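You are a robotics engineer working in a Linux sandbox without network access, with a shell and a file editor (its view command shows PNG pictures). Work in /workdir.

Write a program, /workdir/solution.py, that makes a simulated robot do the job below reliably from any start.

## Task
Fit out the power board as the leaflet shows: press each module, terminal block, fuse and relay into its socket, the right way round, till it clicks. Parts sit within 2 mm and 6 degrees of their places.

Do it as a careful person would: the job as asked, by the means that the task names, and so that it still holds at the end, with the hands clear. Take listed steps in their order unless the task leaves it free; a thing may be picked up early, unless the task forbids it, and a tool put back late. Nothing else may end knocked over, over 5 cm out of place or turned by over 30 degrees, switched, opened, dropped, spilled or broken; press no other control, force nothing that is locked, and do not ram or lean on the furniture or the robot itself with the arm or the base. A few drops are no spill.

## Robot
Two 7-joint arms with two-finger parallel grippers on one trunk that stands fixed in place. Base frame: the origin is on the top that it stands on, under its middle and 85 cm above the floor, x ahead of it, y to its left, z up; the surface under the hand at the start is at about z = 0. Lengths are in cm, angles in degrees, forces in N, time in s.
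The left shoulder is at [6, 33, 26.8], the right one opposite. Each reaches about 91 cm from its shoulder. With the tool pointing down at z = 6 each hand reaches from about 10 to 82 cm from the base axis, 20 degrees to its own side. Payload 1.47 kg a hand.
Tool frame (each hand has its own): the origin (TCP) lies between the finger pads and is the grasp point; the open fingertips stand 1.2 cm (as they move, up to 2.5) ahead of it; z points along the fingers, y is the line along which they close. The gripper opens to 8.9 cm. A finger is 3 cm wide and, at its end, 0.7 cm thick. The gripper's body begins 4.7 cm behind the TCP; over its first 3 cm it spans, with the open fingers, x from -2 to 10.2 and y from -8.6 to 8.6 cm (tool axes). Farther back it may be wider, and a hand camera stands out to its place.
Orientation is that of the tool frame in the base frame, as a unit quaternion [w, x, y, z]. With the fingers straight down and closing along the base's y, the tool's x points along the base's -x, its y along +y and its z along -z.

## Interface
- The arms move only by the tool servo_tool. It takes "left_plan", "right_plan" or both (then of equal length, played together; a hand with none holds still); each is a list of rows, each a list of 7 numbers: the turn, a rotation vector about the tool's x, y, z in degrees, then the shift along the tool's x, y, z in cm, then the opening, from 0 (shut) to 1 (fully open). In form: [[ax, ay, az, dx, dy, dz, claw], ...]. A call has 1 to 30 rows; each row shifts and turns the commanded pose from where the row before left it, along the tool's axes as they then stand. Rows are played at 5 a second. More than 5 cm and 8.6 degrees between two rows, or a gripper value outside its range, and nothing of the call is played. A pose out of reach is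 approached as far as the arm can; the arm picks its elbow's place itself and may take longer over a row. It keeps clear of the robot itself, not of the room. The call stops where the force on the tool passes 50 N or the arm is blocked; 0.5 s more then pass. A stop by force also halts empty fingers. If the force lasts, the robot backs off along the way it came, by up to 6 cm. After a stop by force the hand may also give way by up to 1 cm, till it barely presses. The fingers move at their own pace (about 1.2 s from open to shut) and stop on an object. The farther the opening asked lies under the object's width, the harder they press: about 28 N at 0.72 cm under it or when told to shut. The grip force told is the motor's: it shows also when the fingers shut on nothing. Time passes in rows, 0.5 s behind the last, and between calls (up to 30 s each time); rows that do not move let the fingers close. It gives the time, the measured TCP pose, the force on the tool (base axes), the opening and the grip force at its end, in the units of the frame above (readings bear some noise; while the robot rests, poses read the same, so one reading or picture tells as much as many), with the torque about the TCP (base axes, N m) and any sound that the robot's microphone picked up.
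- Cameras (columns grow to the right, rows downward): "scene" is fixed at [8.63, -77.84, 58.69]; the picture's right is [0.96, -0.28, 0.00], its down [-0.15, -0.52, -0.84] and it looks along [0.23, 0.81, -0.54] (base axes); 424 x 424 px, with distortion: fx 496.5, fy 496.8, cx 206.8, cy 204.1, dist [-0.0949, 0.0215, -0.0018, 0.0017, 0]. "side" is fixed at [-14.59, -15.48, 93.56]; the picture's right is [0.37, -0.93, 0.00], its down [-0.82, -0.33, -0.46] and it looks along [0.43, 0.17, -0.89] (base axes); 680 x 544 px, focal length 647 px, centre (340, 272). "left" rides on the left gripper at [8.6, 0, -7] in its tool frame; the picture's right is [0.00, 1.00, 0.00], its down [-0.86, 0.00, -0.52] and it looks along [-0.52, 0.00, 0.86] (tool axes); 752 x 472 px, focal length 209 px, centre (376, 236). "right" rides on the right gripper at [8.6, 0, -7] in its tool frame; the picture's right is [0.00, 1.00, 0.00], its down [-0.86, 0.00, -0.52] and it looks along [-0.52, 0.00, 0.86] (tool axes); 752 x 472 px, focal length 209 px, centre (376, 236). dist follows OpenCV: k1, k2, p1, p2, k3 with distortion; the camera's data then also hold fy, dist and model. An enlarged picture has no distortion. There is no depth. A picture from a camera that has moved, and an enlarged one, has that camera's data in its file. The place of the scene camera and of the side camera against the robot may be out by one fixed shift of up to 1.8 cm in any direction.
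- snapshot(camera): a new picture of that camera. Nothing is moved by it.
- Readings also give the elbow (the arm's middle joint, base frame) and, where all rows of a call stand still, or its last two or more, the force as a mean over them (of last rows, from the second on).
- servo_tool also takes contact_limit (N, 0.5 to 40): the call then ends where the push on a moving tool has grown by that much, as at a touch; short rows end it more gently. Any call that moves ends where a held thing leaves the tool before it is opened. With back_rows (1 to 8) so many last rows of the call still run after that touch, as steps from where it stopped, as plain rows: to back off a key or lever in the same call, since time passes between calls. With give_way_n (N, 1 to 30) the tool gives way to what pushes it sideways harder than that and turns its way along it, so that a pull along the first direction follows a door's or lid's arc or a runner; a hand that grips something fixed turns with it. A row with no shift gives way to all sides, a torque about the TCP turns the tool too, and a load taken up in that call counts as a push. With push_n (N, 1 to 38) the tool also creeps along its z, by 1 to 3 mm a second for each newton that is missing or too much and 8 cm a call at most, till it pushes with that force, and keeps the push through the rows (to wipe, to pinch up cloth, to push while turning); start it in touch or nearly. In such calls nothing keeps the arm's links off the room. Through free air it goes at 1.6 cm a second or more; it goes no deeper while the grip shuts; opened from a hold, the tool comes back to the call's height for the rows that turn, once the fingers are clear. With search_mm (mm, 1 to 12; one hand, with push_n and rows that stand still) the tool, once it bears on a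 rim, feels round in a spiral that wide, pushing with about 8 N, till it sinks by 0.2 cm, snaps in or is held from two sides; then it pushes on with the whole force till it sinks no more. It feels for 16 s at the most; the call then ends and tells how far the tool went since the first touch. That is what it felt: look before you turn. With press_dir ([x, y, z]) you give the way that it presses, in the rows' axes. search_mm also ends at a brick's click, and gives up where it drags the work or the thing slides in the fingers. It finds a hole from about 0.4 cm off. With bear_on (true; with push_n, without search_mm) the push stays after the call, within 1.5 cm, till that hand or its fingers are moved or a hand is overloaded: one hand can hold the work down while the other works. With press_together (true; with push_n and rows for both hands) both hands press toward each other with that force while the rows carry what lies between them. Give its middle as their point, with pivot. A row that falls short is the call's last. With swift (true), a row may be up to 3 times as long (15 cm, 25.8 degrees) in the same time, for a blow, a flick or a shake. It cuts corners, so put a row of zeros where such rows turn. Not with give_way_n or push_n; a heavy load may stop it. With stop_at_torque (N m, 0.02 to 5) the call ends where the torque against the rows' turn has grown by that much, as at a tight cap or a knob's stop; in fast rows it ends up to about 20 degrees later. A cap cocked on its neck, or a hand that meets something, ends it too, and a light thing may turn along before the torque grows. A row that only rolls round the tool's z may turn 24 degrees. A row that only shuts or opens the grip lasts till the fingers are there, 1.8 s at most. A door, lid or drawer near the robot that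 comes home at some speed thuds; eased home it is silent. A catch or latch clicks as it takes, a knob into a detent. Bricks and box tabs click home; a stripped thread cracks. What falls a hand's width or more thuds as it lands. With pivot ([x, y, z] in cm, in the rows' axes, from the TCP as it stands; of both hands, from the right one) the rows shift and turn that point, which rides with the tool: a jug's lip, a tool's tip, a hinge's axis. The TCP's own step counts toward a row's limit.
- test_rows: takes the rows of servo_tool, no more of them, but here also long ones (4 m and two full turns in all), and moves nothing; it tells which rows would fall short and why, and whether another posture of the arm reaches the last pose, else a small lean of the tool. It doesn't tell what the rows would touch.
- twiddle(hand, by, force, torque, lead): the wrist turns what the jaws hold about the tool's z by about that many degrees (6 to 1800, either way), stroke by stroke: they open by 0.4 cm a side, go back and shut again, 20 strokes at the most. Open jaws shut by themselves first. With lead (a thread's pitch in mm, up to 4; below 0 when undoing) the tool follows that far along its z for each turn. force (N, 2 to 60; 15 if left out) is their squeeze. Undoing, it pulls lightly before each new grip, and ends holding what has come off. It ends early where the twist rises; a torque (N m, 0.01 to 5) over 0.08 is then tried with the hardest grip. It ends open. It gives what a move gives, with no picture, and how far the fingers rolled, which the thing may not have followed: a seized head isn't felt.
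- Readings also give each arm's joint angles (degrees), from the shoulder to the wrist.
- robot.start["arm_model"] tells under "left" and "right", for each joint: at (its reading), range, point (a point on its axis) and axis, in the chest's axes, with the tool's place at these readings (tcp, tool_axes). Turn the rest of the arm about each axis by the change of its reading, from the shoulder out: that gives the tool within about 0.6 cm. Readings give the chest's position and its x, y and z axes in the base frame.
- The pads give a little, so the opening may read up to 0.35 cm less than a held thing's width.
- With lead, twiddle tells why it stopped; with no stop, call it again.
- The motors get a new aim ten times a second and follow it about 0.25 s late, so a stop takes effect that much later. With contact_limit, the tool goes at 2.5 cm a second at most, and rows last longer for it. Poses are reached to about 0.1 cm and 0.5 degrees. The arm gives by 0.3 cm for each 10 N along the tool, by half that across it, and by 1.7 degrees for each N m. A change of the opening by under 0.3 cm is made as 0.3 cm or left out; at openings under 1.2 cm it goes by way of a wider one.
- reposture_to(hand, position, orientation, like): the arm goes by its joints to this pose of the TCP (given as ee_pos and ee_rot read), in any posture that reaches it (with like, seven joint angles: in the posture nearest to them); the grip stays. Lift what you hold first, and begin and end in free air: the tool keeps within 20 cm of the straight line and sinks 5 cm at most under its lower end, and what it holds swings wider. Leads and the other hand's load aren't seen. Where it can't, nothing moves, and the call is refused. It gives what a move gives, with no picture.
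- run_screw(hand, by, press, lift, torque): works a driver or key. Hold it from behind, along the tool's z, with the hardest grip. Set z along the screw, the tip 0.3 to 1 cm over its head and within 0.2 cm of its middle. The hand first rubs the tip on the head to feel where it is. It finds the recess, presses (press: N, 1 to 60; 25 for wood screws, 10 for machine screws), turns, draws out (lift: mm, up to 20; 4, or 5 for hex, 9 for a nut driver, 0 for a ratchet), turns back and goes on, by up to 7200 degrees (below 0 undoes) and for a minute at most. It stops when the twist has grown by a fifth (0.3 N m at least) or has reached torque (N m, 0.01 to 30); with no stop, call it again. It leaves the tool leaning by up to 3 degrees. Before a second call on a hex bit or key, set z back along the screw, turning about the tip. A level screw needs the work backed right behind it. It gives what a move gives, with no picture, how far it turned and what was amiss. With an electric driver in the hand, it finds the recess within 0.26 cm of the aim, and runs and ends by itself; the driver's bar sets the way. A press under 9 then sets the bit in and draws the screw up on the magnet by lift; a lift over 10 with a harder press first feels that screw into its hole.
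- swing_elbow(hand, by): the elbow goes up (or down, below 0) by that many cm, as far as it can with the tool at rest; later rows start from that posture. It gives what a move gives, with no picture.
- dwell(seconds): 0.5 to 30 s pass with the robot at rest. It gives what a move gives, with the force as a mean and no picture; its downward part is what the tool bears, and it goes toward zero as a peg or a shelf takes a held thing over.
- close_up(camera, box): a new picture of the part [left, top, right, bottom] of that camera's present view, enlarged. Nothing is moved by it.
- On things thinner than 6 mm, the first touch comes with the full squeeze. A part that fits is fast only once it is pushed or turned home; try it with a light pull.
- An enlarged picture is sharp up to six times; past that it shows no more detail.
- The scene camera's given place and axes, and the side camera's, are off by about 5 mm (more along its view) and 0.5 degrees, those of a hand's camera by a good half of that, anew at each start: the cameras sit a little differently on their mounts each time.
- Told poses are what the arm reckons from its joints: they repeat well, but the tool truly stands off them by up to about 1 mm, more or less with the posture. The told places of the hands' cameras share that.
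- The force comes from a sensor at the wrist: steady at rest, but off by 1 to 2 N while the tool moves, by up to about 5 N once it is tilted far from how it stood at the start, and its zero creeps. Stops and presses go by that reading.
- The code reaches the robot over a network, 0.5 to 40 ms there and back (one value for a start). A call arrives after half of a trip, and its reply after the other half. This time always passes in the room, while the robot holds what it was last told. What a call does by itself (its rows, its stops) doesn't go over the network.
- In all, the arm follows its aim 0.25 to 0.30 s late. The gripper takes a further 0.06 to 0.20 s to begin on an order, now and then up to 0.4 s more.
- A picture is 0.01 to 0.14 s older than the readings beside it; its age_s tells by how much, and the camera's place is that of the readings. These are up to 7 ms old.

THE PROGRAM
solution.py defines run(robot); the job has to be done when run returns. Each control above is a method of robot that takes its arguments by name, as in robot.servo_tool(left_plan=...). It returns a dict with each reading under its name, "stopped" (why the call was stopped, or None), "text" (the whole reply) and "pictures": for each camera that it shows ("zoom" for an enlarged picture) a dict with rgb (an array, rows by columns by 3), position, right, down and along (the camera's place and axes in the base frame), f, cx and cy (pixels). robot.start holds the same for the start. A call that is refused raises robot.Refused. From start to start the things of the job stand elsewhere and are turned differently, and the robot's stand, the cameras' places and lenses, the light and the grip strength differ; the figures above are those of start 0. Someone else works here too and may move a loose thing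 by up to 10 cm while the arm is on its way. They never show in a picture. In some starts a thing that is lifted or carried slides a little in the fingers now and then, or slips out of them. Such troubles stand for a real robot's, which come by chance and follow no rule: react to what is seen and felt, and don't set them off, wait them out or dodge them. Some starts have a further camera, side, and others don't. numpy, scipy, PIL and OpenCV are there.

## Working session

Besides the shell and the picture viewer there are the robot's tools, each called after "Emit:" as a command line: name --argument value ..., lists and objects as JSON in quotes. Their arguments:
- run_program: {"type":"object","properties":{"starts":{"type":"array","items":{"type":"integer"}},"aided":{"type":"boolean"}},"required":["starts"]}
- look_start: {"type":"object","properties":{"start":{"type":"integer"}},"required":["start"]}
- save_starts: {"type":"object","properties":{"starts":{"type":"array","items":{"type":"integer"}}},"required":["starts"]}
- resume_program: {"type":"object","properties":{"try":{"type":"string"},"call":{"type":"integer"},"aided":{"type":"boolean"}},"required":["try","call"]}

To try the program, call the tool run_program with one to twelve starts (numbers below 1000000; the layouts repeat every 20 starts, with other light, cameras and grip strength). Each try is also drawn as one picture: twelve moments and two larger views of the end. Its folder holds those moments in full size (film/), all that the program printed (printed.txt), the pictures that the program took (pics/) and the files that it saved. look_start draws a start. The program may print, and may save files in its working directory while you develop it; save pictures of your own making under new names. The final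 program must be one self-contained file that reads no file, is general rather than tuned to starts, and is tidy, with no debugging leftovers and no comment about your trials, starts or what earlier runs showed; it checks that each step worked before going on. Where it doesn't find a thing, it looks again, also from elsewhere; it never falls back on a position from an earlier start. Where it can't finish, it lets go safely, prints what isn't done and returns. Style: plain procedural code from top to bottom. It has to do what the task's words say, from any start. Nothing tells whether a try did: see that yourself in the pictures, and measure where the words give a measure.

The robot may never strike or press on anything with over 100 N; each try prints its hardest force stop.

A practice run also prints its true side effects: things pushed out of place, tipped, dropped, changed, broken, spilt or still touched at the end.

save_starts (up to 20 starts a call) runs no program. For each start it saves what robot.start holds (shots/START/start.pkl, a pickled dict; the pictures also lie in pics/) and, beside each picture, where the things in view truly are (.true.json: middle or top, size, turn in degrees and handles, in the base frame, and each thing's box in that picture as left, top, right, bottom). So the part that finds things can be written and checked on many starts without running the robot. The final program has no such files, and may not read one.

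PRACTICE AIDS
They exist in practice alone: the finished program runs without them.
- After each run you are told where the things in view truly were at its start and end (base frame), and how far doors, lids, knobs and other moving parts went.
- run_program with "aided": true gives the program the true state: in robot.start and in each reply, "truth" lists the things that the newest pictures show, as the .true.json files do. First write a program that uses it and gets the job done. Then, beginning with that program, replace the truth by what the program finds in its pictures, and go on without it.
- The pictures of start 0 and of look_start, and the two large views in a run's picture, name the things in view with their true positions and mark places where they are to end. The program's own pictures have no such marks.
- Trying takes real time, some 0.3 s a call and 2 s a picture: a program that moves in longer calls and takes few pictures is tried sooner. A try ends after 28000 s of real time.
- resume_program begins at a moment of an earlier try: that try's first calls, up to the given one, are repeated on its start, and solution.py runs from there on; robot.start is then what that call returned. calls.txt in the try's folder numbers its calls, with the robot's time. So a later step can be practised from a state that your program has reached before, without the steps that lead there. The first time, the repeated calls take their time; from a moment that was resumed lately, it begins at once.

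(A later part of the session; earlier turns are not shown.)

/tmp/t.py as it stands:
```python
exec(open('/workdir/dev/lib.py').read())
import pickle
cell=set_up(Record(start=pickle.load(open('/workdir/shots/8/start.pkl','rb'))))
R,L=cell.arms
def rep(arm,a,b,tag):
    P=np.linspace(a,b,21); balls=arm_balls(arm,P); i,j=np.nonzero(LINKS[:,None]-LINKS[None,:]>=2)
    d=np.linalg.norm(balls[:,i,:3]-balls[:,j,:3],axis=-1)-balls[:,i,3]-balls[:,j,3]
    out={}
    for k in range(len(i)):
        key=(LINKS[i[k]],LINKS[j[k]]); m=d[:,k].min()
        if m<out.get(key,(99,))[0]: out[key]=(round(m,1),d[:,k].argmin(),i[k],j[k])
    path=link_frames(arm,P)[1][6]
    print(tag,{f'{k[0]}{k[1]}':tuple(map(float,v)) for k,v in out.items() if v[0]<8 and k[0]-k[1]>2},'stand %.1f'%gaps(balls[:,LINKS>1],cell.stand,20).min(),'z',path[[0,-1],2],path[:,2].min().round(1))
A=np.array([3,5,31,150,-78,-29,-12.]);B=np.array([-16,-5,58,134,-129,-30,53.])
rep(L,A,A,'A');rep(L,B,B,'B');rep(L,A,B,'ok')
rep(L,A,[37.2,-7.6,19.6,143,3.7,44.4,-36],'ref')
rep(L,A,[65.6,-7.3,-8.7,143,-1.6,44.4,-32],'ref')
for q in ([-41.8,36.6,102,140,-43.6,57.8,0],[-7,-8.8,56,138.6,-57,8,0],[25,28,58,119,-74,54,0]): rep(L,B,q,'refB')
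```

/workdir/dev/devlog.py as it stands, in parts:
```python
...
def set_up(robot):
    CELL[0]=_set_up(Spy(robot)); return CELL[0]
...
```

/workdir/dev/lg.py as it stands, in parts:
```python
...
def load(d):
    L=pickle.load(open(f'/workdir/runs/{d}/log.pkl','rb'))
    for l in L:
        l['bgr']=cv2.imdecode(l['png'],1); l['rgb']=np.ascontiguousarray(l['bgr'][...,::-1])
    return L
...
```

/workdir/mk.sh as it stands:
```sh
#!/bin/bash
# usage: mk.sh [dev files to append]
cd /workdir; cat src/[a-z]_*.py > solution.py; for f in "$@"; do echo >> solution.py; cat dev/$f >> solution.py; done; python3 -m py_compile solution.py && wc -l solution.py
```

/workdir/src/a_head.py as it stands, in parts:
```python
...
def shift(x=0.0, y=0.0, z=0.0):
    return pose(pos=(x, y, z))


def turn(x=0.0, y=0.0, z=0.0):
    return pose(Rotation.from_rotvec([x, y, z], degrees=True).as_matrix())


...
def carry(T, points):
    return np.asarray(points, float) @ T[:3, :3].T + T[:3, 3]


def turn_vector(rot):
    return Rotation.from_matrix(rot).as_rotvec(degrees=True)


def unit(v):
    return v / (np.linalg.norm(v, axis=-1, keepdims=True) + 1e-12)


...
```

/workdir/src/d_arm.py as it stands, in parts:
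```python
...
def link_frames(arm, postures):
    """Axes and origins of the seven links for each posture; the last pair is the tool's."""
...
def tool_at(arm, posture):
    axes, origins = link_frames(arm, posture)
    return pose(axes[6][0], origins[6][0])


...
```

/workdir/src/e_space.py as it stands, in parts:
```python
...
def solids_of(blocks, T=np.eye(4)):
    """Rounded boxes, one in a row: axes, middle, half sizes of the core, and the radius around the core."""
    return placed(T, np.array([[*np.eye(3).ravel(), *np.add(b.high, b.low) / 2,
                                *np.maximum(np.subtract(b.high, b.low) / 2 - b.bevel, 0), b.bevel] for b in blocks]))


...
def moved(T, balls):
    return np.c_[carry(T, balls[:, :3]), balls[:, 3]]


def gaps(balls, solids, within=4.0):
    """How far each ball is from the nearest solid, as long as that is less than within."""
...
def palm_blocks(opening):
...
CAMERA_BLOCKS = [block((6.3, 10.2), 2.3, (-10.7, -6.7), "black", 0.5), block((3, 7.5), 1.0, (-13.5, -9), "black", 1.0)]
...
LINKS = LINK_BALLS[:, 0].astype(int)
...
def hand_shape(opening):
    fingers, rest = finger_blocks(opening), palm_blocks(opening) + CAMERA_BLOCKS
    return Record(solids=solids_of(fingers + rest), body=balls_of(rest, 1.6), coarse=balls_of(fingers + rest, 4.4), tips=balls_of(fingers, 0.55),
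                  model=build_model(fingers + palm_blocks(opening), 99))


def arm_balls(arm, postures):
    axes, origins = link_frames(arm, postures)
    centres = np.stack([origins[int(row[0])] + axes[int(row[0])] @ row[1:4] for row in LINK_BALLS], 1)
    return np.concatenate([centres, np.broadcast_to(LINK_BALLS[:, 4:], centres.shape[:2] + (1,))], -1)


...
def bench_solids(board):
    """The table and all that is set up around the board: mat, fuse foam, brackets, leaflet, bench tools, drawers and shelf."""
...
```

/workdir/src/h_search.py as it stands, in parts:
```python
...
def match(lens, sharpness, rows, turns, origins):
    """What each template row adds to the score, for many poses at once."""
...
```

```bash
cd /workdir && cat >> /tmp/t.py <<'E'
print()
bench=bench_solids(shift(27.8,-3,2.08)@turn(z=0))
for tag,arm,q in (('A',L,A),('B',L,B),('meet',L,[7,26,19,129,-102,-54,-12]),('g1',L,[37.2,-7.6,19.6,143,3.7,44.4,-36]),('s12a',R,[53,26,-80,130,44,109,57]),('s12b',R,[62.4,-12.6,-58.8,146.5,26.4,80,40])):
    q=np.array(q,float); b=arm_balls(arm,q)[0]; T=tool_at(arm,q)
    print(tag,'tool z',T[:3,2],'x',T[:3,0],'wrist',link_frames(arm,q)[1][4][0],'elbow',link_frames(arm,q)[1][2][0],'bench %.1f hand %.1f'%(gaps(b[LINKS>0],bench,20).min(),gaps(moved(T,hand_shape(.5).coarse),bench,20).min()))
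    i,j=np.nonzero(LINKS[:,None]-LINKS[None,:]>=2); d=np.linalg.norm(b[i,:3]-b[j,:3],axis=-1)-b[i,3]-b[j,3]
    print('    ',{f'{a}{c}':float(d[(LINKS[i]==a)&(LINKS[j]==c)].min().round(1)) for a in range(7) for c in range(a-1)})
E
python3 /tmp/t.py | tail -13; grep -n "" runs/014_start8/calls.txt | sed -n '466,473p' | cut -c1-330
```

```text
A tool z [ 0.107 -0.683 -0.722] x [-0.67  -0.587  0.455] wrist [30.325 16.744 28.147] elbow [12.886 29.951 55.616] bench 8.9 hand 8.5
     {'20': 9.3, '30': 16.7, '31': 5.7, '40': 12.1, '41': 13.7, '42': 13.8, '50': 19.0, '51': 21.5, '52': 21.9, '53': 4.8, '60': 26.2, '61': 31.5, '62': 33.0, '63': 18.1, '64': 7.2}
B tool z [ 0.11  -0.539 -0.835] x [-0.649 -0.675  0.35 ] wrist [31.215  9.133 39.49 ] elbow [ 7.437 28.8   56.251] bench 11.7 hand 11.9
     {'20': 9.3, '30': 18.5, '31': 5.7, '40': 20.9, '41': 18.6, '42': 15.8, '50': 21.6, '51': 22.4, '52': 21.6, '53': 4.7, '60': 24.8, '61': 30.1, '62': 30.7, '63': 18.0, '64': 7.9}
meet tool z [-0.257 -0.837 -0.482] x [-0.761 -0.133  0.635] wrist [41.527 16.605 23.965] elbow [22.969 29.214 50.979] bench 2.4 hand 8.7
     {'20': 9.3, '30': 18.5, '31': 5.6, '40': 21.9, '41': 18.8, '42': 15.8, '50': 25.6, '51': 23.2, '52': 20.6, '53': 2.0, '60': 28.8, '61': 30.0, '62': 29.1, '63': 14.1, '64': 7.2}
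g1 tool z [-0.002  0.002 -1.   ] x [ 0.    -1.    -0.002] wrist [22.643  6.889 37.366] elbow [ 5.753 30.996 56.517] bench 7.4 hand 7.0
     {'20': 9.3, '30': 18.5, '31': 5.6, '40': 19.8, '41': 17.9, '42': 17.0, '50': 22.4, '51': 24.0, '52': 24.4, '53': 6.5, '60': 26.9, '61': 29.2, '62': 35.9, '63': 21.1, '64': 7.0}
s12a tool z [-0.428  0.745 -0.511] x [-0.475 -0.667 -0.574] wrist [ 41.596 -45.419  35.927] elbow [ 18.352 -25.179  52.755] bench 8.2 hand 8.9
     {'20': 9.3, '30': 18.5, '31': 5.6, '40': 22.7, '41': 19.9, '42': 16.4, '50': 27.2, '51': 28.8, '52': 25.6, '53': 6.5, '60': 20.1, '61': 24.3, '62': 25.1, '63': 13.5, '64': 7.0}
s12b tool z [-0.603  0.518 -0.607] x [ 0.394 -0.468 -0.791] wrist [ 35.872 -32.366  35.176] elbow [  8.248 -38.373  56.008] bench 6.1 hand 6.3
     {'20': 9.3, '30': 17.9, '31': 5.7, '40': 16.9, '41': 16.3, '42': 15.4, '50': 21.4, '51': 24.2, '52': 24.2, '53': 6.5, '60': 16.0, '61': 21.0, '62': 29.0, '63': 18.1, '64': 7.0}
466:466 597.9 s dwell
467:467 597.9 s close_up
468:468 599.6 s reposture_to
469:469 601.7 s reposture_to
```

```bash
cd /workdir && cat > /tmp/t2.py <<'E'
exec(open('/workdir/dev/lib.py').read())
import pickle
cell=set_up(Record(start=pickle.load(open('/workdir/shots/8/start.pkl','rb'))))
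R,L=cell.arms
print(L.shoulder,L.signs)
E
python3 /tmp/t2.py
cat > dev/x6.py <<'E'
def run(robot):
    np.set_printoptions(precision=1,suppress=True,linewidth=200)
    L=Record(name='left',shoulder=np.array([6.02,33.01,26.8]),signs=np.array(SIGNS))
    now=robot.start
    def go(q,like=True,tag=''):
        nonlocal now
        T=tool_at(L,np.array(q,float)); x,y,z,w=Rotation.from_matrix(T[:3,:3]).as_quat().tolist()
        try:
            now=robot.reposture_to(hand='left',position=T[:3,3].tolist(),orientation=[w,x,y,z],**({'like':list(map(float,q))} if like else {}))
            print(tag,'OK',np.array(q),np.array(now['left_joint angles']),now['t'],now['left_opening'],now['stopped']); return True
        except robot.Refused as e: print(tag,'refused',np.array(q),str(e)[:100]); return False
    B=np.array(now['left_joint angles']); print(now['text'][:900])
    G=[-41.8,36.6,102,140,-43.6,57.8,-30]
    go(G,tag='first'); go(B,tag='same')
    for k in range(7):
        for d in (8,-8):
            if go(B+d*np.eye(7)[k],tag=f'j{k+1}'): go(B,tag='back')
    for s in (0.1,0.25,0.5,0.75,1):
        if go(B+s*(G-B),tag=f's{s}'): go(B,tag='back')
    now=robot.dwell(seconds=1); go(G,tag='dwelt')
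    go(G,False,tag='nolike')
E
python3 - <<'E'
import subprocess
s=subprocess.run(['python3','/tmp/t2.py'],capture_output=True,text=True).stdout
signs=s.split('] [')[1].strip(' ]\n').split()
p='/workdir/dev/x6.py'; t=open(p).read().replace('SIGNS','['+','.join(signs)+']'); open(p,'w').write(t)
E
./mk.sh x6.py
```

```text
[ 6.   33.02 26.82] [-1  1 -1  1 -1  1 -1]
1939 solution.py
```

Emit:
resume_program --try "014_start8" --call 469 --aided true

```text
start 8: the program ran to its end; ended at 637 s after 40 calls; force stops 0; side effects: power fuse blue is still touched; picture: runs/015_start8/film.png
truly, at the start (base frame, cm): plug-in relay middle [37.3, 26.2, 1.8], turned -55.0 degrees; plug-in relay middle [34.3, 11.1, 2.7], turned -27.0 degrees; red blade fuse middle [25.2, 15.2, 1.1], turned -76.0 degrees; blue blade fuse middle [17.5, 12.1, 0.2], turned -74.0 degrees; yellow blade fuse middle [19.5, 27.5, 0.2], turned 154.0 degrees; small terminal block middle [24.0, -27.0, 1.9], turned -103.0 degrees; large terminal block middle [21.4, -20.3, 1.9], turned -72.0 degrees; driver module middle [33.8, -25.7, 1.9], turned 41.0 degrees; controller module middle [31.2, -17.8, 1.6], turned -96.0 degrees; power board leaflet middle [48.0, -1.0, 13.3], turned -90.0 degrees; fifth-lowest-row far-left drawer middle [66.9, 20.8, 26.2], slid to 0.0 (shut 0.0, open 11.8); relays drawer middle [66.9, 20.8, 30.7], slid to 0.0 (shut 0.0, open 11.8); fourth-lowest-row far-left drawer middle [66.9, 20.8, 21.7], slid to 0.0 (shut 0.0, open 11.8); battery holder middle [64.6, 19.5, 15.4], turned -88.0 degrees; boards drawer middle [66.8, 17.9, 35.0], slid to 0.0 (shut 0.0, open 11.8); battery pack middle [29.1, 36.2, 4.6], turned -90.0 degrees
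truly, at the end (base frame, cm): plug-in relay middle [37.3, 26.2, 1.8], turned -55.0 degrees; plug-in relay middle [34.3, 11.1, 2.7], turned -27.0 degrees; red blade fuse middle [27.1, 4.0, 3.3], turned -90.0 degrees; blue blade fuse middle [27.1, 0.7, 9.7], turned -120.0 degrees; yellow blade fuse middle [19.5, 27.5, 0.2], turned 154.0 degrees; small terminal block middle [23.5, 2.5, 3.2], turned -91.0 degrees; large terminal block middle [23.5, -4.3, 3.2], turned -90.0 degrees; driver module middle [31.1, -6.1, 3.3], turned -90.0 degrees; controller module middle [29.3, -10.3, 3.0], turned -90.0 degrees; power board middle [27.9, -3.1, 2.1], turned -90.0 degrees; grey project board middle [27.8, -3.0, 1.0], turned -90.0 degrees; power board leaflet middle [48.0, -1.0, 13.3], turned -90.0 degrees; battery pack middle [29.1, 36.2, 4.6], turned -90.0 degrees; sweep button middle [23.7, 35.8, 3.3], slid to -0.0 (shut 0.0, open 0.3); servo tester switch middle [23.7, 39.4, 3.2], turned to -12.0 degrees (shut -12.0, open 12.0); fourth-lowest-row fourth-from-left drawer middle [66.9, 3.0, 21.7], slid to 0.0 (shut 0.0, open 11.8)
truly, parts that move: fifth-lowest-row far-left drawer slides from 0 (shut) to 118 (open) mm: 0 at the start, 0 to 0 on the way, 0 at the end; relays drawer slides from 0 (shut) to 118 (open) mm: 0 at the start, 0 to 0 on the way, 0 at the end; fourth-lowest-row far-left drawer slides from 0 (shut) to 118 (open) mm: 0 at the start, 0 to 0 on the way, 0 at the end; boards drawer slides from 0 (shut) to 118 (open) mm: 0 at the start, 0 to 0 on the way, 0 at the end; terminals drawer slides from 0 (shut) to 118 (open) mm: 0 at the start, 0 to 0 on the way, 0 at the end; fifth-lowest-row second-from-left drawer slides from 0 (shut) to 118 (open) mm: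 0 at the start, 0 to 0 on the way, 0 at the end; servo horn turns from -92 (shut) to 92 (open) degrees: -0 at the start, -0 to -0 on the way, -0 at the end; fifth-lowest-row sixth-from-left drawer slides from 0 (shut) to 118 (open) mm: 0 at the start, 0 to 0 on the way, 0 at the end
 OK [ -16.4   -5.6   58.   134.6 -120.1  -29.8   52.3] [ -14.9   -5.    56.8  134.  -121.8  -29.5   53.8] 618.3 0.53 None
back OK [ -16.4   -5.6   58.   134.6 -128.1  -29.8   52.3] [ -15.6   -5.5   57.1  134.8 -127.6  -29.8   51.8] 619.2 0.53 None
j5 OK [ -16.4   -5.6   58.   134.6 -136.1  -29.8   52.3] [ -17.6   -5.5   59.   134.4 -136.2  -30.1   52.3] 620.1 0.53 None
back OK [ -16.4   -5.6   58.   134.6 -128.1  -29.8   52.3] [ -15.5   -5.8   57.   134.8 -127.8  -29.6   51.9] 621.1 0.53 None
j6 OK [ -16.4   -5.6   58.   134.6 -128.1  -21.8   52.3] [ -15.6   -5.7   56.7  135.  -126.6  -21.9   50.5] 622.0 0.53 None
back OK [ -16.4   -5.6   58.   134.6 -128.1  -29.8   52.3] [ -15.7   -5.7   57.2  134.7 -127.9  -29.9   52. ] 622.9 0.53 None
j6 OK [ -16.4   -5.6   58.   134.6 -128.1  -37.8   52.3] [ -15.2   -5.4   56.8  134.6 -128.4  -37.7   52.6] 623.8 0.53 None
back OK [ -16.4   -5.6   58.   134.6 -128.1  -29.8   52.3] [ -15.4   -5.6   56.8  134.8 -127.7  -29.6   51.6] 624.8 0.53 None
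j7 OK [ -16.4   -5.6   58.   134.6 -128.1  -29.8   60.3] [ -16.8   -5.8   58.2  134.8 -127.4  -29.8   59.3] 625.7 0.53 None
back OK [ -16.4   -5.6   58.   134.6 -128.1  -29.8   52.3] [ -15.6   -5.2   57.3  134.5 -128.4  -29.7   52.7] 626.6 0.53 None
j7 OK [ -16.4   -5.6   58.   134.6 -128.1  -29.8   44.3] [ -14.4   -5.2   56.4  134.2 -129.6  -29.5   46. ] 627.5 0.53 None
back OK [ -16.4   -5.6   58.   134.6 -128.1  -29.8   52.3] [ -15.4   -5.2   56.8  134.7 -127.9  -29.6   51.8] 628.5 0.53 None
s0.1 OK [ -18.9   -1.4   62.4  135.1 -119.6  -21.    44.1] [ -13.2   -0.8   57.1  134.4 -122.4  -20.7   46.9] 629.4 0.53 None
back OK [ -16.4   -5.6   58.   134.6 -128.1  -29.8   52.3] [ -14.9   -5.6   56.4  134.9 -127.6  -29.6   51.9] 630.4 0.53 None
s0.25 OK [ -22.8    5.    69.   135.9 -107.    -7.9   31.7] [ -19.8    4.7   65.9  135.7 -107.9   -8.5   32.5] 631.6 0.53 None
back OK [ -16.4   -5.6   58.   134.6 -128.1  -29.8   52.3] [ -15.2   -5.4   56.7  134.8 -127.8  -29.8   51.8] 632.8 0.53 None
s0.5 refused [-29.1  15.5  80.  137.3 -85.8  14.   11.1] it found no way there; nothing moved
s0.75 refused [-35.4  26.1  91.  138.7 -64.7  35.9  -9.4] it found no way there; nothing moved
s1 refused [-41.8  36.6 102.  140.  -43.6  57.8 -30. ] it found no way there; nothing moved
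dwelt refused [-41.8  36.6 102.  140.  -43.6  57.8 -30. ] it found no way there; nothing moved
nolike OK [-41.8  36.6 102.  140.  -43.6  57.8 -30. ] [ -73.3  -35.2  111.6  112.7 -141.5  -59.3   80.3] 636.5 0.53 None
```

```bash
cd /workdir; head -42 runs/015_start8/printed.txt | grep -v back | cut -c1-200
cat > /tmp/t3.py <<'E'
exec(open('/workdir/dev/lib.py').read())
import pickle
cell=set_up(Record(start=pickle.load(open('/workdir/shots/8/start.pkl','rb'))))
R,L=cell.arms
B=np.array([-16.4,-5.6,58,134.6,-128.1,-29.8,52.3]);G=np.array([-41.8,36.6,102,140,-43.6,57.8,-30])
for s in np.arange(0,1.01,.125):
    q=B+s*(G-B); T=tool_at(L,q); print(s,q.round(),T[:3,3],T[:3,2],link_frames(L,q)[1][4][0])
E
python3 /tmp/t3.py
```

```text
t: 601.6
left_ee_pos: [26.6, -4.01, 17.75]
left_ee_rot: [-0.065, -0.417, 0.862, -0.279]
left_wrist_force: [-0.7, 0.4, 0.0]
left_ft_torque: [-0.03, -0.09, 0.05]
left_opening: 0.53
left_gripper_force: 26.3
left_joint angles: [-16.4, -5.6, 58.0, 134.6, -128.1, -29.8, 52.3]
left_elbow: [7.2, 28.7, 56.21]
right_ee_pos: [27.55, -57.89, 30.45]
right_ee_rot: [0.0, 0.982, -0.187, -0.015]
right_wrist_force: [0.3, -0.3, -0.4]
right_ft_torque: [0.03, 0.06, -0.01]
right_opening: 3.09
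right_gripper_force: 0.1
right_joint angles: [7.9, -40.8, -40.8, 129.1, -25.7, 86.3, -1.2]
right_elbow: [-9.5, -38.6, 51.6]
chest position: [-0.0, 0.02, 26.82]
chest axes: [[1.0, 0.0, 0.0], [0.0, 1.0, 0.0], [0.0, 0.0, 1.0]]
first refused [-41.8  36.6 102.  140.  -43.6  57.8 -30. ] it found no way there; nothing moved
same OK [ -16.4   -5.6   58.   134.6 -128.1  -29.8   52.3] [ -16.4   -5.6   57.9  134.7 -128.   -29.8   52.1] 602.5 0.53 None
j1 OK [  -8.4   -5.6   58.   134.6 -128.1  -29.8   52.3] [  -7.7   -5.3   57.4  134.5 -128.5  -29.6   52.7] 603.4 0.53 None
j1 OK [ -24.4   -5.6   58.   134.6 -128.1  -29.8   52.3] [ -23.9   -5.1   57.5  134.4 -128.7  -29.6   52.6] 605.2 0.53 None
j2 OK [ -16.4    2.4   58.   134.6 -128.1  -29.8   52.3] [ -19.7    2.6   61.1  134.8 -127.9  -29.6   51.8] 607.1 0.53 None
j2 OK [ -16.4  -13.6   58.   134.6 -128.1  -29.8   52.3] [ -16.   -13.5   57.9  134.5 -128.7  -29.4   53. ] 609.0 0.53 None
j3 OK [ -16.4   -5.6   66.   134.6 -128.1  -29.8   52.3] [ -13.7   -4.9   63.8  134.2 -129.8  -29.3   53.8] 610.8 0.53 None
j3 OK [ -16.4   -5.6   50.   134.6 -128.1  -29.8   52.3] [ -20.2   -5.9   53.8  134.3 -128.1  -30.2   52.4] 612.7 0.53 None
j4 OK [ -16.4   -5.6   58.   142.6 -128.1  -29.8   52.3] [ -15.5   -5.8   56.7  143.1 -126.9  -29.9   50.9] 614.5 0.53 None
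j4 OK [ -16.4   -5.6   58.   126.6 -128.1  -29.8   52.3] [ -16.5   -5.6   58.1  126.4 -128.4  -29.8   52.7] 616.4 0.53 None
j5 OK [ -16.4   -5.6   58.   134.6 -120.1  -29.8   52.3] [ -14.9   -5.    56.8  134.  -121.8  -29.5   53.8] 618.3 0.53 None
j5 OK [ -16.4   -5.6   58.   134.6 -136.1  -29.8   52.3] [ -17.6   -5.5   59.   134.4 -136.2  -30.1   52.3] 620.1 0.53 None
j6 OK [ -16.4   -5.6   58.   134.6 -128.1  -21.8   52.3] [ -15.6   -5.7   56.7  135.  -126.6  -21.9   50.5] 622.0 0.53 None
0.0 [ -16.   -6.   58.  135. -128.  -30.   52.] [26.547 -4.015 17.786] [ 0.119 -0.537 -0.835] [31.138  9.409 39.352]
0.125 [ -20.   -0.   64.  135. -118.  -19.   42.] [28.831 -7.571 17.508] [ 0.209 -0.593 -0.778] [31.051  8.818 37.327]
0.25 [ -23.    5.   69.  136. -107.   -8.   32.] [31.329 -9.623 17.235] [ 0.302 -0.592 -0.747] [30.708  8.32  35.783]
0.375 [-26.  10.  74. 137. -96.   3.  21.] [ 33.589 -10.165  16.651] [ 0.378 -0.54  -0.752] [30.185  7.913 34.76 ]
0.5 [-29.  16.  80. 137. -86.  14.  11.] [35.078 -9.375 15.645] [ 0.414 -0.449 -0.792] [29.555  7.615 34.278]
0.625 [-32.  21.  86. 138. -75.  25.   1.] [35.325 -7.562 14.352] [ 0.394 -0.335 -0.856] [28.883  7.458 34.333]
0.75 [-35.  26.  91. 139. -65.  36.  -9.] [34.044 -5.08  13.118] [ 0.314 -0.214 -0.925] [28.225  7.487 34.903]
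0.875 [-39.  31.  96. 139. -54.  47. -20.] [31.208 -2.237 12.412] [ 0.177 -0.1   -0.979] [27.621  7.753 35.943]
1.0 [-42.  37. 102. 140. -44.  58. -30.] [27.059  0.784 12.702] [-0.001  0.003 -1.   ] [27.091  8.312 37.394]
```

```bash
cd /workdir && cat > dev/rp.py <<'E'
import re,glob,sys,numpy as np
def moves(f):
    last={}
    for l in open(f):
        m=re.match(r'#(\d+) t([\d.]+) (\S+) ([lr]) .*q \[([^]]*)\]',l)
        if m:
            q=np.array(m[5].split(),float); yield f,int(m[1]),m[3],m[4],last.get(m[4]),q; last[m[4]]=q
if __name__=='__main__':
  for f in sorted(glob.glob('/workdir/runs/01*/dev.txt')):
    for f,n,who,h,a,b in moves(f):
        if a is not None and (a[5]*b[5]<0): print(f[14:-8],n,who,h,a.astype(int),b.astype(int))
E
python3 dev/rp.py | cut -c1-150
```

```text
010_start0 28 follow<visit<board_sightings l [ 30   2  25 136 -53  35 -84] [  22  -17   15  149 -137  -21    5]
010_start0 34 follow<visit<board_sightings l [  58   -8  -40  145 -140  -39   76] [ 66 -20 -10 133 -88   9  44]
010_start8 12 follow<visit<board_sightings r [ 48 -11   2 130 -20  51 -93] [ 52 -19 -33 140 -85 -10  -9]
010_start8 16 follow<visit<board_sightings r [  55  -14  -46  148 -150  -41   77] [ 75 -30 -23 140 -94   7  44]
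010_start8 33 follow<visit<board_sightings l [  33  -28   15  141 -112    4  -26] [  22  -19   16  149 -140  -22   10]
010_start8 39 follow<visit<board_sightings l [  57   -9  -38  145 -142  -38   80] [ 68   3 -12 114 -70  28  26]
011_start8 12 follow<visit<board_sightings r [ 48 -11   2 131 -20  51 -92] [ 49 -19 -30 141 -83 -11 -11]
011_start8 16 follow<visit<board_sightings r [  56  -14  -46  148 -150  -41   76] [ 75 -30 -22 140 -92   6  43]
011_start8 33 follow<visit<board_sightings l [  33  -28   16  141 -112    4  -26] [  23  -19   15  149 -139  -21    9]
011_start8 39 follow<visit<board_sightings l [  58   -9  -39  145 -142  -38   80] [ 70   3 -14 114 -71  28  26]
011_start8 377 follow<visit<next_viewpoint l [ 17 -12  58 148  16  39  92] [ 12  23  78 122 111 -18  77]
011_start8 391 follow<visit<park l [-49  -1  44 121  98 -43 -31] [-45 -23  24 111  62   2 -47]
012_start8 36 follow<visit<run l [  7 -33  52 151  56  12 -60] [ 12 -34  50 133 137 -68 100]
012_start8 40 follow<visit<run l [ 15 -37  59 138 119 -38 105] [ 18 -37  56 148  25  30 118]
014_start12 12 travel<visit<board_sightings r [ 37 -11   8 138 -72  19 -57] [  27  -18   10  150 -141  -20    9]
014_start12 18 travel<visit<board_sightings r [  65   -9  -48  145 -143  -38   78] [  71  -14  -22  149 -101    9   59]
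014_start12 499 travel<visit<next_viewpoint l [ 38  -1  40 146  51   5  95] [ 15  20  72 142  88 -22  94]
014_start12 505 travel<park<approach l [  6  11  85 144 142 -51  70] [  6 -34  23 153  67  21  52]
014_start12 659 travel<visit<next_viewpoint l [-27 -41  52 162  52  45 105] [ -3 -26  62 159 141 -14  92]
014_start12 666 travel<park<approach l [ 24 -35  25 169 135 -14  59] [-39 -69 -10 177  37  61  24]
014_start8 14 travel<visit<board_sightings r [ 47 -19 -17 142 -80   6 -10] [  55  -14  -46  148 -150  -41   77]
014_start8 17 travel<visit<board_sightings r [  55  -14  -46  148 -150  -41   77] [  67  -23  -22  155 -102    8   55]
014_start8 36 travel<visit<board_sightings l [ 23 -11  23 137 -70  19 -58] [  21  -19   17  149 -138  -22    7]
014_start8 43 travel<visit<board_sightings l [  26  -37    2  168 -114  -17   64] [ 42 -11   5 137 -63  33  22]
014_start8 389 travel<visit<next_viewpoint l [-11  -7  85 140  96   2 100] [ -1  19  86 138 145 -46 110]
014_start8 394 travel<park<approach l [ 51 -18  48 159 157 -34 109] [ 14 -53  19 168  88  25  70]
014_start8 448 travel<visit<hand_over l [ 22 -30  15 150 -68  14  -8] [   7   26   19  129 -102  -54  -12]
```

```bash
cd /workdir && cat > /tmp/t4.py <<'E'
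exec(open('/workdir/dev/lib.py').read())
import pickle,re
cell=set_up(Record(start=pickle.load(open('/workdir/shots/8/start.pkl','rb'))))
ARM={'r':cell.arms[0],'l':cell.arms[1]}
def feat(arm,a,b):
    P=np.linspace(a,b,21); ax,o=link_frames(arm,P); R=ax[6]; p=o[6]
    tilt=np.degrees(np.arccos(np.clip(-R[:,2,2],-1,1)))
    up0=R[0][2]; lean=np.degrees(np.arccos(np.clip(R[:,2]@up0,-1,1)))
    tv=turn_vector(R[0].T@R[-1]); dev=max(np.linalg.norm(turn_vector((R[0]@turn(*tv*s)[:3,:3]).T@r)) for s,r in zip(np.linspace(0,1,21),R))
    d=unit(p[-1]-p[0]); off=np.linalg.norm(np.cross(p-p[0],d),axis=1).max()
    return 'tilt %3.0f %3.0f over %4.1f lean end %3.0f over %4.1f dev %3.0f off %4.1f len %4.1f sink %4.1f rise %4.1f dq %3.0f'%(tilt[0],tilt[-1],tilt.max()-max(tilt[[0,-1]]),lean[-1],lean.max()-lean[-1],dev,off,np.linalg.norm(p[-1]-p[0]),min(p[[0,-1],2])-p[:,2].min(),p[:,2].max()-max(p[[0,-1],2]),abs(b-a).max())
for run in ('014_start12','014_start8'):
    L=pickle.load(open(f'/workdir/runs/{run}/log.pkl','rb')); ev=[(l['call'],l['hand'][0],'view',l['joints']) for l in L]; n=0
    for l in open(f'/workdir/runs/{run}/dev.txt'):
        m=re.match(r'#(\d+) t([\d.]+) (\S+) ([lr]) .*q \[([^]]*)\]',l)
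        if m: ev.append((int(m[1]),m[4],m[3],np.array(m[5].split(),float)))
        m=re.match(r'# (\d+) (\S+) reposture_to REFUSED.*\[([^]]*)\]',l)
        if m: ev.append((int(m[1]),'r' if '12' in run else 'l','REFUSED',np.array(m[3].split(','),float)))
    last={}
    for c,h,w,q in sorted(ev,key=lambda e:e[0]):
        if w=='REFUSED':
            n+=1
            if n<12: print('REF',c,feat(ARM[h],last[h],q))
            continue
        if 'put_in' in w or 'put_down' in w: print('ok ',c,feat(ARM[h],last[h],q))
        last[h]=q
E
python3 /tmp/t4.py
```

```text
ok  113 tilt   0   1 over  0.0 lean end   1 over  0.0 dev   0 off  0.1 len  8.1 sink  0.0 rise  0.1 dq  10
ok  188 tilt   0   4 over  0.0 lean end   4 over  0.0 dev   1 off  0.2 len  7.5 sink  0.0 rise  0.0 dq  34
ok  189 tilt   4   1 over  0.9 lean end   5 over  0.0 dev   3 off  2.4 len 10.3 sink  0.0 rise  1.4 dq  34
ok  237 tilt  10  10 over  0.0 lean end   0 over  2.7 dev   3 off  1.1 len 17.0 sink  0.0 rise  1.0 dq  35
ok  241 tilt  10  10 over  0.0 lean end   1 over  0.1 dev   1 off  0.5 len 12.7 sink  0.0 rise  0.4 dq  24
ok  268 tilt  10  10 over  0.1 lean end   0 over  0.1 dev   1 off  0.5 len 14.0 sink  0.0 rise  0.3 dq  26
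ok  272 tilt  10  10 over  0.2 lean end   1 over  0.0 dev   1 off  0.3 len 12.9 sink  0.0 rise  0.1 dq  24
ok  300 tilt  10  11 over  0.0 lean end   0 over  0.5 dev   1 off  0.7 len 14.1 sink  0.0 rise  0.7 dq  26
REF 369 tilt  60  53 over  1.5 lean end  36 over  0.0 dev   5 off  1.4 len  7.1 sink  0.1 rise  0.0 dq  37
ok  370 tilt  60  51 over  0.0 lean end  44 over  0.0 dev   5 off  0.3 len  9.3 sink  0.0 rise  0.0 dq  56
ok  371 tilt  51   1 over  0.0 lean end  49 over  2.1 dev 176 off  5.0 len 25.1 sink  2.1 rise  0.0 dq 117
ok  417 tilt   2   1 over  0.0 lean end   1 over  0.0 dev   0 off  0.4 len 10.8 sink  0.0 rise  0.0 dq  20
ok  471 tilt  15   1 over  0.0 lean end  14 over  0.0 dev   2 off  1.5 len 27.6 sink  0.0 rise  0.5 dq  56
ok  525 tilt   0   1 over  0.0 lean end   1 over  0.0 dev   0 off  0.6 len 13.7 sink  0.0 rise  0.2 dq  31
ok  551 tilt   8   8 over  0.0 lean end   1 over  0.0 dev   0 off  0.0 len  1.5 sink  0.0 rise  0.0 dq  28
ok  578 tilt   0   1 over  0.0 lean end   0 over  0.0 dev   0 off  0.0 len  0.7 sink  0.0 rise  0.0 dq  30
ok  630 tilt  33   1 over  0.0 lean end  34 over  0.0 dev   7 off  2.3 len 23.6 sink  1.1 rise  0.0 dq  50
ok  710 tilt  40   1 over  0.0 lean end  41 over  0.0 dev   8 off  2.3 len 15.9 sink  0.1 rise  0.0 dq  76
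ok  762 tilt   0   1 over  0.0 lean end   1 over  0.0 dev   0 off  0.4 len 10.6 sink  0.0 rise  0.1 dq  96
ok  847 tilt   0   4 over  0.0 lean end   4 over  0.0 dev   2 off  0.1 len  9.7 sink  0.0 rise  0.0 dq 126
ok  848 tilt   4   1 over  0.0 lean end   4 over  0.7 dev   2 off  0.6 len 11.0 sink  0.0 rise  0.0 dq 125
ok  89 tilt   0   1 over  0.0 lean end   1 over  0.0 dev   0 off  0.2 len  8.0 sink  0.0 rise  0.1 dq  19
ok  142 tilt   0   1 over  0.9 lean end   1 over  0.7 dev   2 off  1.2 len 20.2 sink  0.0 rise  0.9 dq 140
ok  194 tilt   0   0 over  6.5 lean end   0 over  6.2 dev   7 off  4.0 len 16.1 sink  0.0 rise  3.9 dq  65
ok  240 tilt  10  10 over  0.0 lean end   0 over  0.6 dev   2 off  2.1 len 28.6 sink  0.0 rise  1.9 dq  59
ok  244 tilt  10  10 over  0.0 lean end   0 over  4.9 dev   5 off  0.3 len  9.6 sink  0.2 rise  0.0 dq 123
ok  275 tilt   0   1 over  0.2 lean end   0 over  0.5 dev   1 off  0.7 len  9.5 sink  0.0 rise  0.4 dq 113
ok  359 tilt  31   1 over  0.0 lean end  31 over  0.0 dev   4 off  1.3 len 18.4 sink  0.0 rise  0.0 dq  51
ok  413 tilt   0   0 over  0.0 lean end   0 over  0.0 dev   0 off  0.3 len 10.3 sink  0.0 rise  0.0 dq  13
ok  468 tilt  61  44 over  0.0 lean end  18 over  0.0 dev   1 off  1.4 len  6.6 sink  0.0 rise  1.2 dq  30
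REF 469 tilt  44   0 over  0.0 lean end  44 over  0.0 dev  17 off  9.1 len  6.6 sink  0.1 rise  0.0 dq  82
REF 470 tilt  44   0 over  0.0 lean end  44 over  0.0 dev  17 off  8.8 len  6.6 sink  0.1 rise  0.0 dq  76
ok  471 tilt  44  33 over  0.0 lean end  10 over  0.0 dev   4 off  1.7 len  4.5 sink  0.0 rise  0.0 dq  65
REF 472 tilt  33   0 over  8.8 lean end  34 over  0.0 dev  24 off 10.4 len  7.2 sink  0.3 rise  0.0 dq  88
REF 473 tilt  33  44 over  3.4 lean end  16 over  0.9 dev   9 off  4.3 len 13.6 sink  0.0 rise  0.6 dq  72
REF 474 tilt  33  44 over  3.2 lean end  45 over  0.0 dev   3 off  3.8 len 12.9 sink  0.0 rise  0.5 dq  67
REF 475 tilt  33  33 over  9.3 lean end   1 over  9.0 dev   9 off  3.7 len 12.7 sink  0.0 rise  0.0 dq  57
REF 476 tilt  33  33 over 10.1 lean end   1 over  9.6 dev  10 off  5.1 len 13.1 sink  0.0 rise  0.9 dq  51
REF 477 tilt  33  33 over 11.3 lean end   1 over 10.9 dev  11 off  5.8 len 12.7 sink  0.0 rise  1.6 dq  78
REF 478 tilt  33  33 over 10.4 lean end   1 over 10.2 dev  11 off  5.8 len 13.1 sink  0.0 rise  1.6 dq  64
REF 479 tilt  33  33 over 14.2 lean end   1 over 14.4 dev  15 off  8.6 len 13.7 sink  0.0 rise  2.1 dq  80
REF 480 tilt  33  33 over  8.8 lean end   1 over  8.3 dev   9 off  3.8 len 13.1 sink  0.0 rise  0.2 dq  53
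```

```bash
cd /workdir && python3 - <<'E'
s=open('/tmp/t4.py').read()
i=s.index("    return 'tilt"); j=s.index('\n',i)
s=s[:i]+'''    P=np.linspace(a,b,60); ax,o=link_frames(arm,P); R=ax[6]; p=o[6]
    X=carry(tool_at(arm,a),(0,0,2.6)); loc=np.einsum('nj,njk->nk',X-p,R)
    g=gaps(np.c_[loc,np.zeros(len(loc))],solids_of(palm_blocks(0.5)+CAMERA_BLOCKS),20); k=g.argmin()
    return 'palm gap %.1f at %s'%(g[k],loc[k].round(1))'''+s[j:]
s=s.replace("if n<12","if n<40").replace("if 'put_in' in w or 'put_down' in w:","if ('put_in' in w or 'put_down' in w) and float(feat(ARM[h],last[h],q).split()[2])<4:")
s+='''
B=np.array([-16.4,-5.6,58,134.6,-128.1,-29.8,52.3]);G=np.array([-41.8,36.6,102,140,-43.6,57.8,-30])
for t in (.1,.25,.5): print(t,feat(ARM['l'],B,B+t*(G-B)))
'''
exec(s)
E
```

```text
ok  113 palm gap 3.8 at [ 0.2 -0.5  2.6]
ok  188 palm gap 3.9 at [-0.   0.   2.6]
ok  189 palm gap 3.9 at [-0.   0.   2.6]
ok  237 palm gap 3.9 at [-0.   0.   2.6]
ok  241 palm gap 3.9 at [0.  0.  2.6]
ok  268 palm gap 3.8 at [ 1.5 -0.6  2.5]
ok  272 palm gap 3.9 at [ 0.  -0.   2.6]
ok  300 palm gap 3.9 at [-0.2  0.1  2.6]
REF 369 palm gap 0.2 at [ 1.5 -2.1 -1.2]
ok  370 palm gap 1.7 at [ 2.3 -0.9  0.2]
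ok  371 palm gap 3.1 at [-2.3  0.3  1.6]
ok  417 palm gap 3.9 at [0.  0.  2.6]
ok  471 palm gap 3.9 at [-0.   0.   2.6]
ok  525 palm gap 3.9 at [0.  0.  2.6]
ok  551 palm gap 3.3 at [-1.4  0.1  2. ]
ok  578 palm gap 3.7 at [ 0.5 -0.5  2.5]
ok  630 palm gap 3.8 at [ 0.2 -0.4  2.6]
ok  710 palm gap 3.0 at [ 1.7 -3.2  1.5]
ok  762 palm gap 3.9 at [0.  0.  2.6]
ok  847 palm gap 3.9 at [-0.  -0.   2.6]
ok  848 palm gap 3.8 at [ 0.9 -2.2  2.5]
ok  89 palm gap 3.8 at [-0.1 -0.4  2.6]
ok  142 palm gap 3.9 at [-0.  -0.   2.6]
ok  194 palm gap 3.9 at [-0.  -0.   2.6]
ok  240 palm gap 3.9 at [-0.   0.   2.6]
ok  244 palm gap 3.9 at [-0.3 -0.2  2.6]
ok  275 palm gap 3.9 at [ 0.  -0.   2.6]
ok  359 palm gap 3.7 at [-1.6  1.9  2.4]
ok  413 palm gap 3.9 at [-0.   0.   2.6]
ok  468 palm gap 3.9 at [-0.  -0.   2.6]
REF 469 palm gap 2.8 at [2.4 2.6 1.3]
REF 470 palm gap 2.7 at [2.5 2.3 1.2]
ok  471 palm gap 3.9 at [-0.  -0.   2.6]
REF 472 palm gap 0.8 at [ 2.3  5.2 -4.1]
REF 473 palm gap 3.0 at [-1.4  3.1  1.6]
REF 474 palm gap 3.0 at [-2.   2.6  1.7]
REF 475 palm gap 1.3 at [-5.5  3.1 -8.4]
REF 476 palm gap 2.4 at [-2.8  2.4  0.6]
REF 477 palm gap 1.3 at [-5.5  3.1 -8.4]
REF 478 palm gap 2.9 at [-2.9  2.3  1.2]
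REF 479 palm gap 2.4 at [-2.6  2.9  0.7]
REF 480 palm gap 2.2 at [-7.4  1.2 -7.8]
REF 481 palm gap 2.3 at [-3.   2.1  0.5]
REF 482 palm gap 2.9 at [-2.7  1.8  1.3]
REF 483 palm gap 2.3 at [-2.7  2.7  0.5]
REF 484 palm gap 0.8 at [-2.1  1.7 -0.9]
REF 485 palm gap 1.9 at [-2.1  3.   0.3]
REF 486 palm gap 1.6 at [-2.3  6.9 -9. ]
REF 487 palm gap 2.0 at [-7.1  2.6 -8.8]
REF 488 palm gap 1.6 at [-2.3  6.9 -9. ]
REF 489 palm gap 2.0 at [-7.1  2.6 -8.8]
REF 490 palm gap 2.3 at [-2.9  2.   0.5]
REF 491 palm gap 2.4 at [-2.8  2.1  0.6]
REF 492 palm gap 2.9 at [-2.8  2.   1.2]
REF 493 palm gap 2.9 at [-8.2  1.3 -8.6]
REF 494 palm gap 3.2 at [-2.7  1.8  1.6]
REF 495 palm gap 2.4 at [-2.7  2.6  0.7]
REF 496 palm gap 2.4 at [-2.7  2.5  0.7]
REF 497 palm gap 2.9 at [-2.7  2.4  1.3]
REF 498 palm gap 2.8 at [-6.9  4.1 -9.5]
REF 499 palm gap 2.5 at [-2.3  2.8  0.9]
REF 500 palm gap 2.4 at [-2.6  2.8  0.7]
REF 501 palm gap 2.7 at [-2.4  2.5  1.2]
REF 502 palm gap 2.4 at [-5.6  5.6 -9.8]
REF 503 palm gap 2.7 at [-2.3  2.9  1.2]
REF 504 palm gap 3.2 at [-2.6  2.3  1.6]
0.1 palm gap 1.7 at [-0.8  2.8  0.3]
0.25 palm gap 0.8 at [-1.   5.6 -2.5]
0.5 palm gap 0.8 at [-0.9  5.6 -2.6]
```

```bash
cd /workdir && cat > dev/x6.py <<'E'
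def run(robot):
    import pickle
    L=Record(name='left',shoulder=np.array([6.0,33.02,26.82]),signs=np.array([-1,1,-1,1,-1,1,-1]))
    S=Record(now=robot.start); out=[]
    def go(q,tag=''):
        T=tool_at(L,np.array(q,float)); x,y,z,w=Rotation.from_matrix(T[:3,:3]).as_quat().tolist(); a=np.array(S.now['left_joint angles']); t=S.now['t']
        try:
            S.now=robot.reposture_to(hand='left',position=T[:3,3].tolist(),orientation=[w,x,y,z],like=list(map(float,q))); ok=True
        except robot.Refused as e: ok=False
        out.append((tag,a,np.array(q),ok,S.now['t']-t,S.now['left_opening'])); return ok
    B=np.array(S.now['left_joint angles']); G=np.array([-41.8,36.6,102,140,-43.6,57.8,-30])
    rng=np.random.default_rng(1); Q=[B+s*(G-B) for s in (0.3,0.35,0.4,0.45,0.5)]
    for k in (4,5,6):
        for d in (25,45): Q.append(B+d*np.eye(7)[k])
    while len(Q)<45:
        q=B+rng.normal(0,1,7)*[20,15,20,12,35,35,35]; P=np.linspace(B,q,12); p=link_frames(L,P)[1][6]; b=arm_balls(L,P)
        if p[:,2].min()>14 and b[...,0].max()<38 and b[:,LINKS>1,2].min()>13 and b[:,LINKS==6,0].min()>14 and q[3]<155 and q[4]>-170 and abs(p[:,1]).max()<25: Q.append(q)
    refused=[]
    for q in Q:
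        if go(q,'load'):
            if not go(B,'back'):
                for s in (0.7,0.5,0.3): go(B+s*(q-B),'back')
                go(B,'back')
        else: refused.append(q)
    if go(B+0.25*(G-B),'step'):
        for s in (0.4,0.55,0.7,0.85,1): go(B+s*(G-B),'step')
    pickle.dump(out,open('out.pkl','wb'))
    print(len(refused),'refused')
E
./mk.sh x6.py
```

```text
1946 solution.py
```

Emit:
resume_program --try "014_start8" --call 469 --aided true

```text
start 8: the program ran to its end; ended at 695 s after 79 calls; force stops 0; side effects: power fuse blue is still touched; picture: runs/016_start8/film.png
truly, at the start (base frame, cm): plug-in relay middle [37.3, 26.2, 1.8], turned -55.0 degrees; plug-in relay middle [34.3, 11.1, 2.7], turned -27.0 degrees; red blade fuse middle [25.2, 15.2, 1.1], turned -76.0 degrees; blue blade fuse middle [17.5, 12.1, 0.2], turned -74.0 degrees; yellow blade fuse middle [19.5, 27.5, 0.2], turned 154.0 degrees; small terminal block middle [24.0, -27.0, 1.9], turned -103.0 degrees; large terminal block middle [21.4, -20.3, 1.9], turned -72.0 degrees; driver module middle [33.8, -25.7, 1.9], turned 41.0 degrees; controller module middle [31.2, -17.8, 1.6], turned -96.0 degrees; power board leaflet middle [48.0, -1.0, 13.3], turned -90.0 degrees; fifth-lowest-row far-left drawer middle [66.9, 20.8, 26.2], slid to 0.0 (shut 0.0, open 11.8); relays drawer middle [66.9, 20.8, 30.7], slid to 0.0 (shut 0.0, open 11.8); fourth-lowest-row far-left drawer middle [66.9, 20.8, 21.7], slid to 0.0 (shut 0.0, open 11.8); battery holder middle [64.6, 19.5, 15.4], turned -88.0 degrees; boards drawer middle [66.8, 17.9, 35.0], slid to 0.0 (shut 0.0, open 11.8); battery pack middle [29.1, 36.2, 4.6], turned -90.0 degrees
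truly, at the end (base frame, cm): plug-in relay middle [37.3, 26.2, 1.8], turned -55.0 degrees; plug-in relay middle [34.3, 11.1, 2.7], turned -27.0 degrees; red blade fuse middle [27.1, 4.0, 3.3], turned -90.0 degrees; blue blade fuse middle [27.1, 0.8, 9.8], turned -120.0 degrees; yellow blade fuse middle [19.5, 27.5, 0.2], turned 154.0 degrees; small terminal block middle [23.5, 2.5, 3.2], turned -91.0 degrees; large terminal block middle [23.5, -4.3, 3.2], turned -90.0 degrees; driver module middle [31.1, -6.1, 3.3], turned -90.0 degrees; controller module middle [29.3, -10.3, 3.0], turned -90.0 degrees; power board middle [27.9, -3.1, 2.1], turned -90.0 degrees; grey project board middle [27.8, -3.0, 1.0], turned -90.0 degrees; power board leaflet middle [48.0, -1.0, 13.3], turned -90.0 degrees; battery pack middle [29.1, 36.2, 4.6], turned -90.0 degrees; servo tester middle [26.5, 40.0, 3.5], turned -90.0 degrees; parts cabinet middle [67.9, 0.0, 19.9], turned -90.0 degrees; servo horn middle [29.9, 42.8, 7.1], turned to -0.0 degrees (shut -92.0, open 92.0)
truly, parts that move: fifth-lowest-row far-left drawer slides from 0 (shut) to 118 (open) mm: 0 at the start, 0 to 0 on the way, 0 at the end; relays drawer slides from 0 (shut) to 118 (open) mm: 0 at the start, 0 to 0 on the way, 0 at the end; fourth-lowest-row far-left drawer slides from 0 (shut) to 118 (open) mm: 0 at the start, 0 to 0 on the way, 0 at the end; boards drawer slides from 0 (shut) to 118 (open) mm: 0 at the start, 0 to 0 on the way, 0 at the end; second-lowest-row far-left drawer slides from 0 (shut) to 118 (open) mm: 0 at the start, 0 to 0 on the way, 0 at the end; servo horn turns from -92 (shut) to 92 (open) degrees: -0 at the start, -0 to -0 on the way, -0 at the end
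17 refused
```

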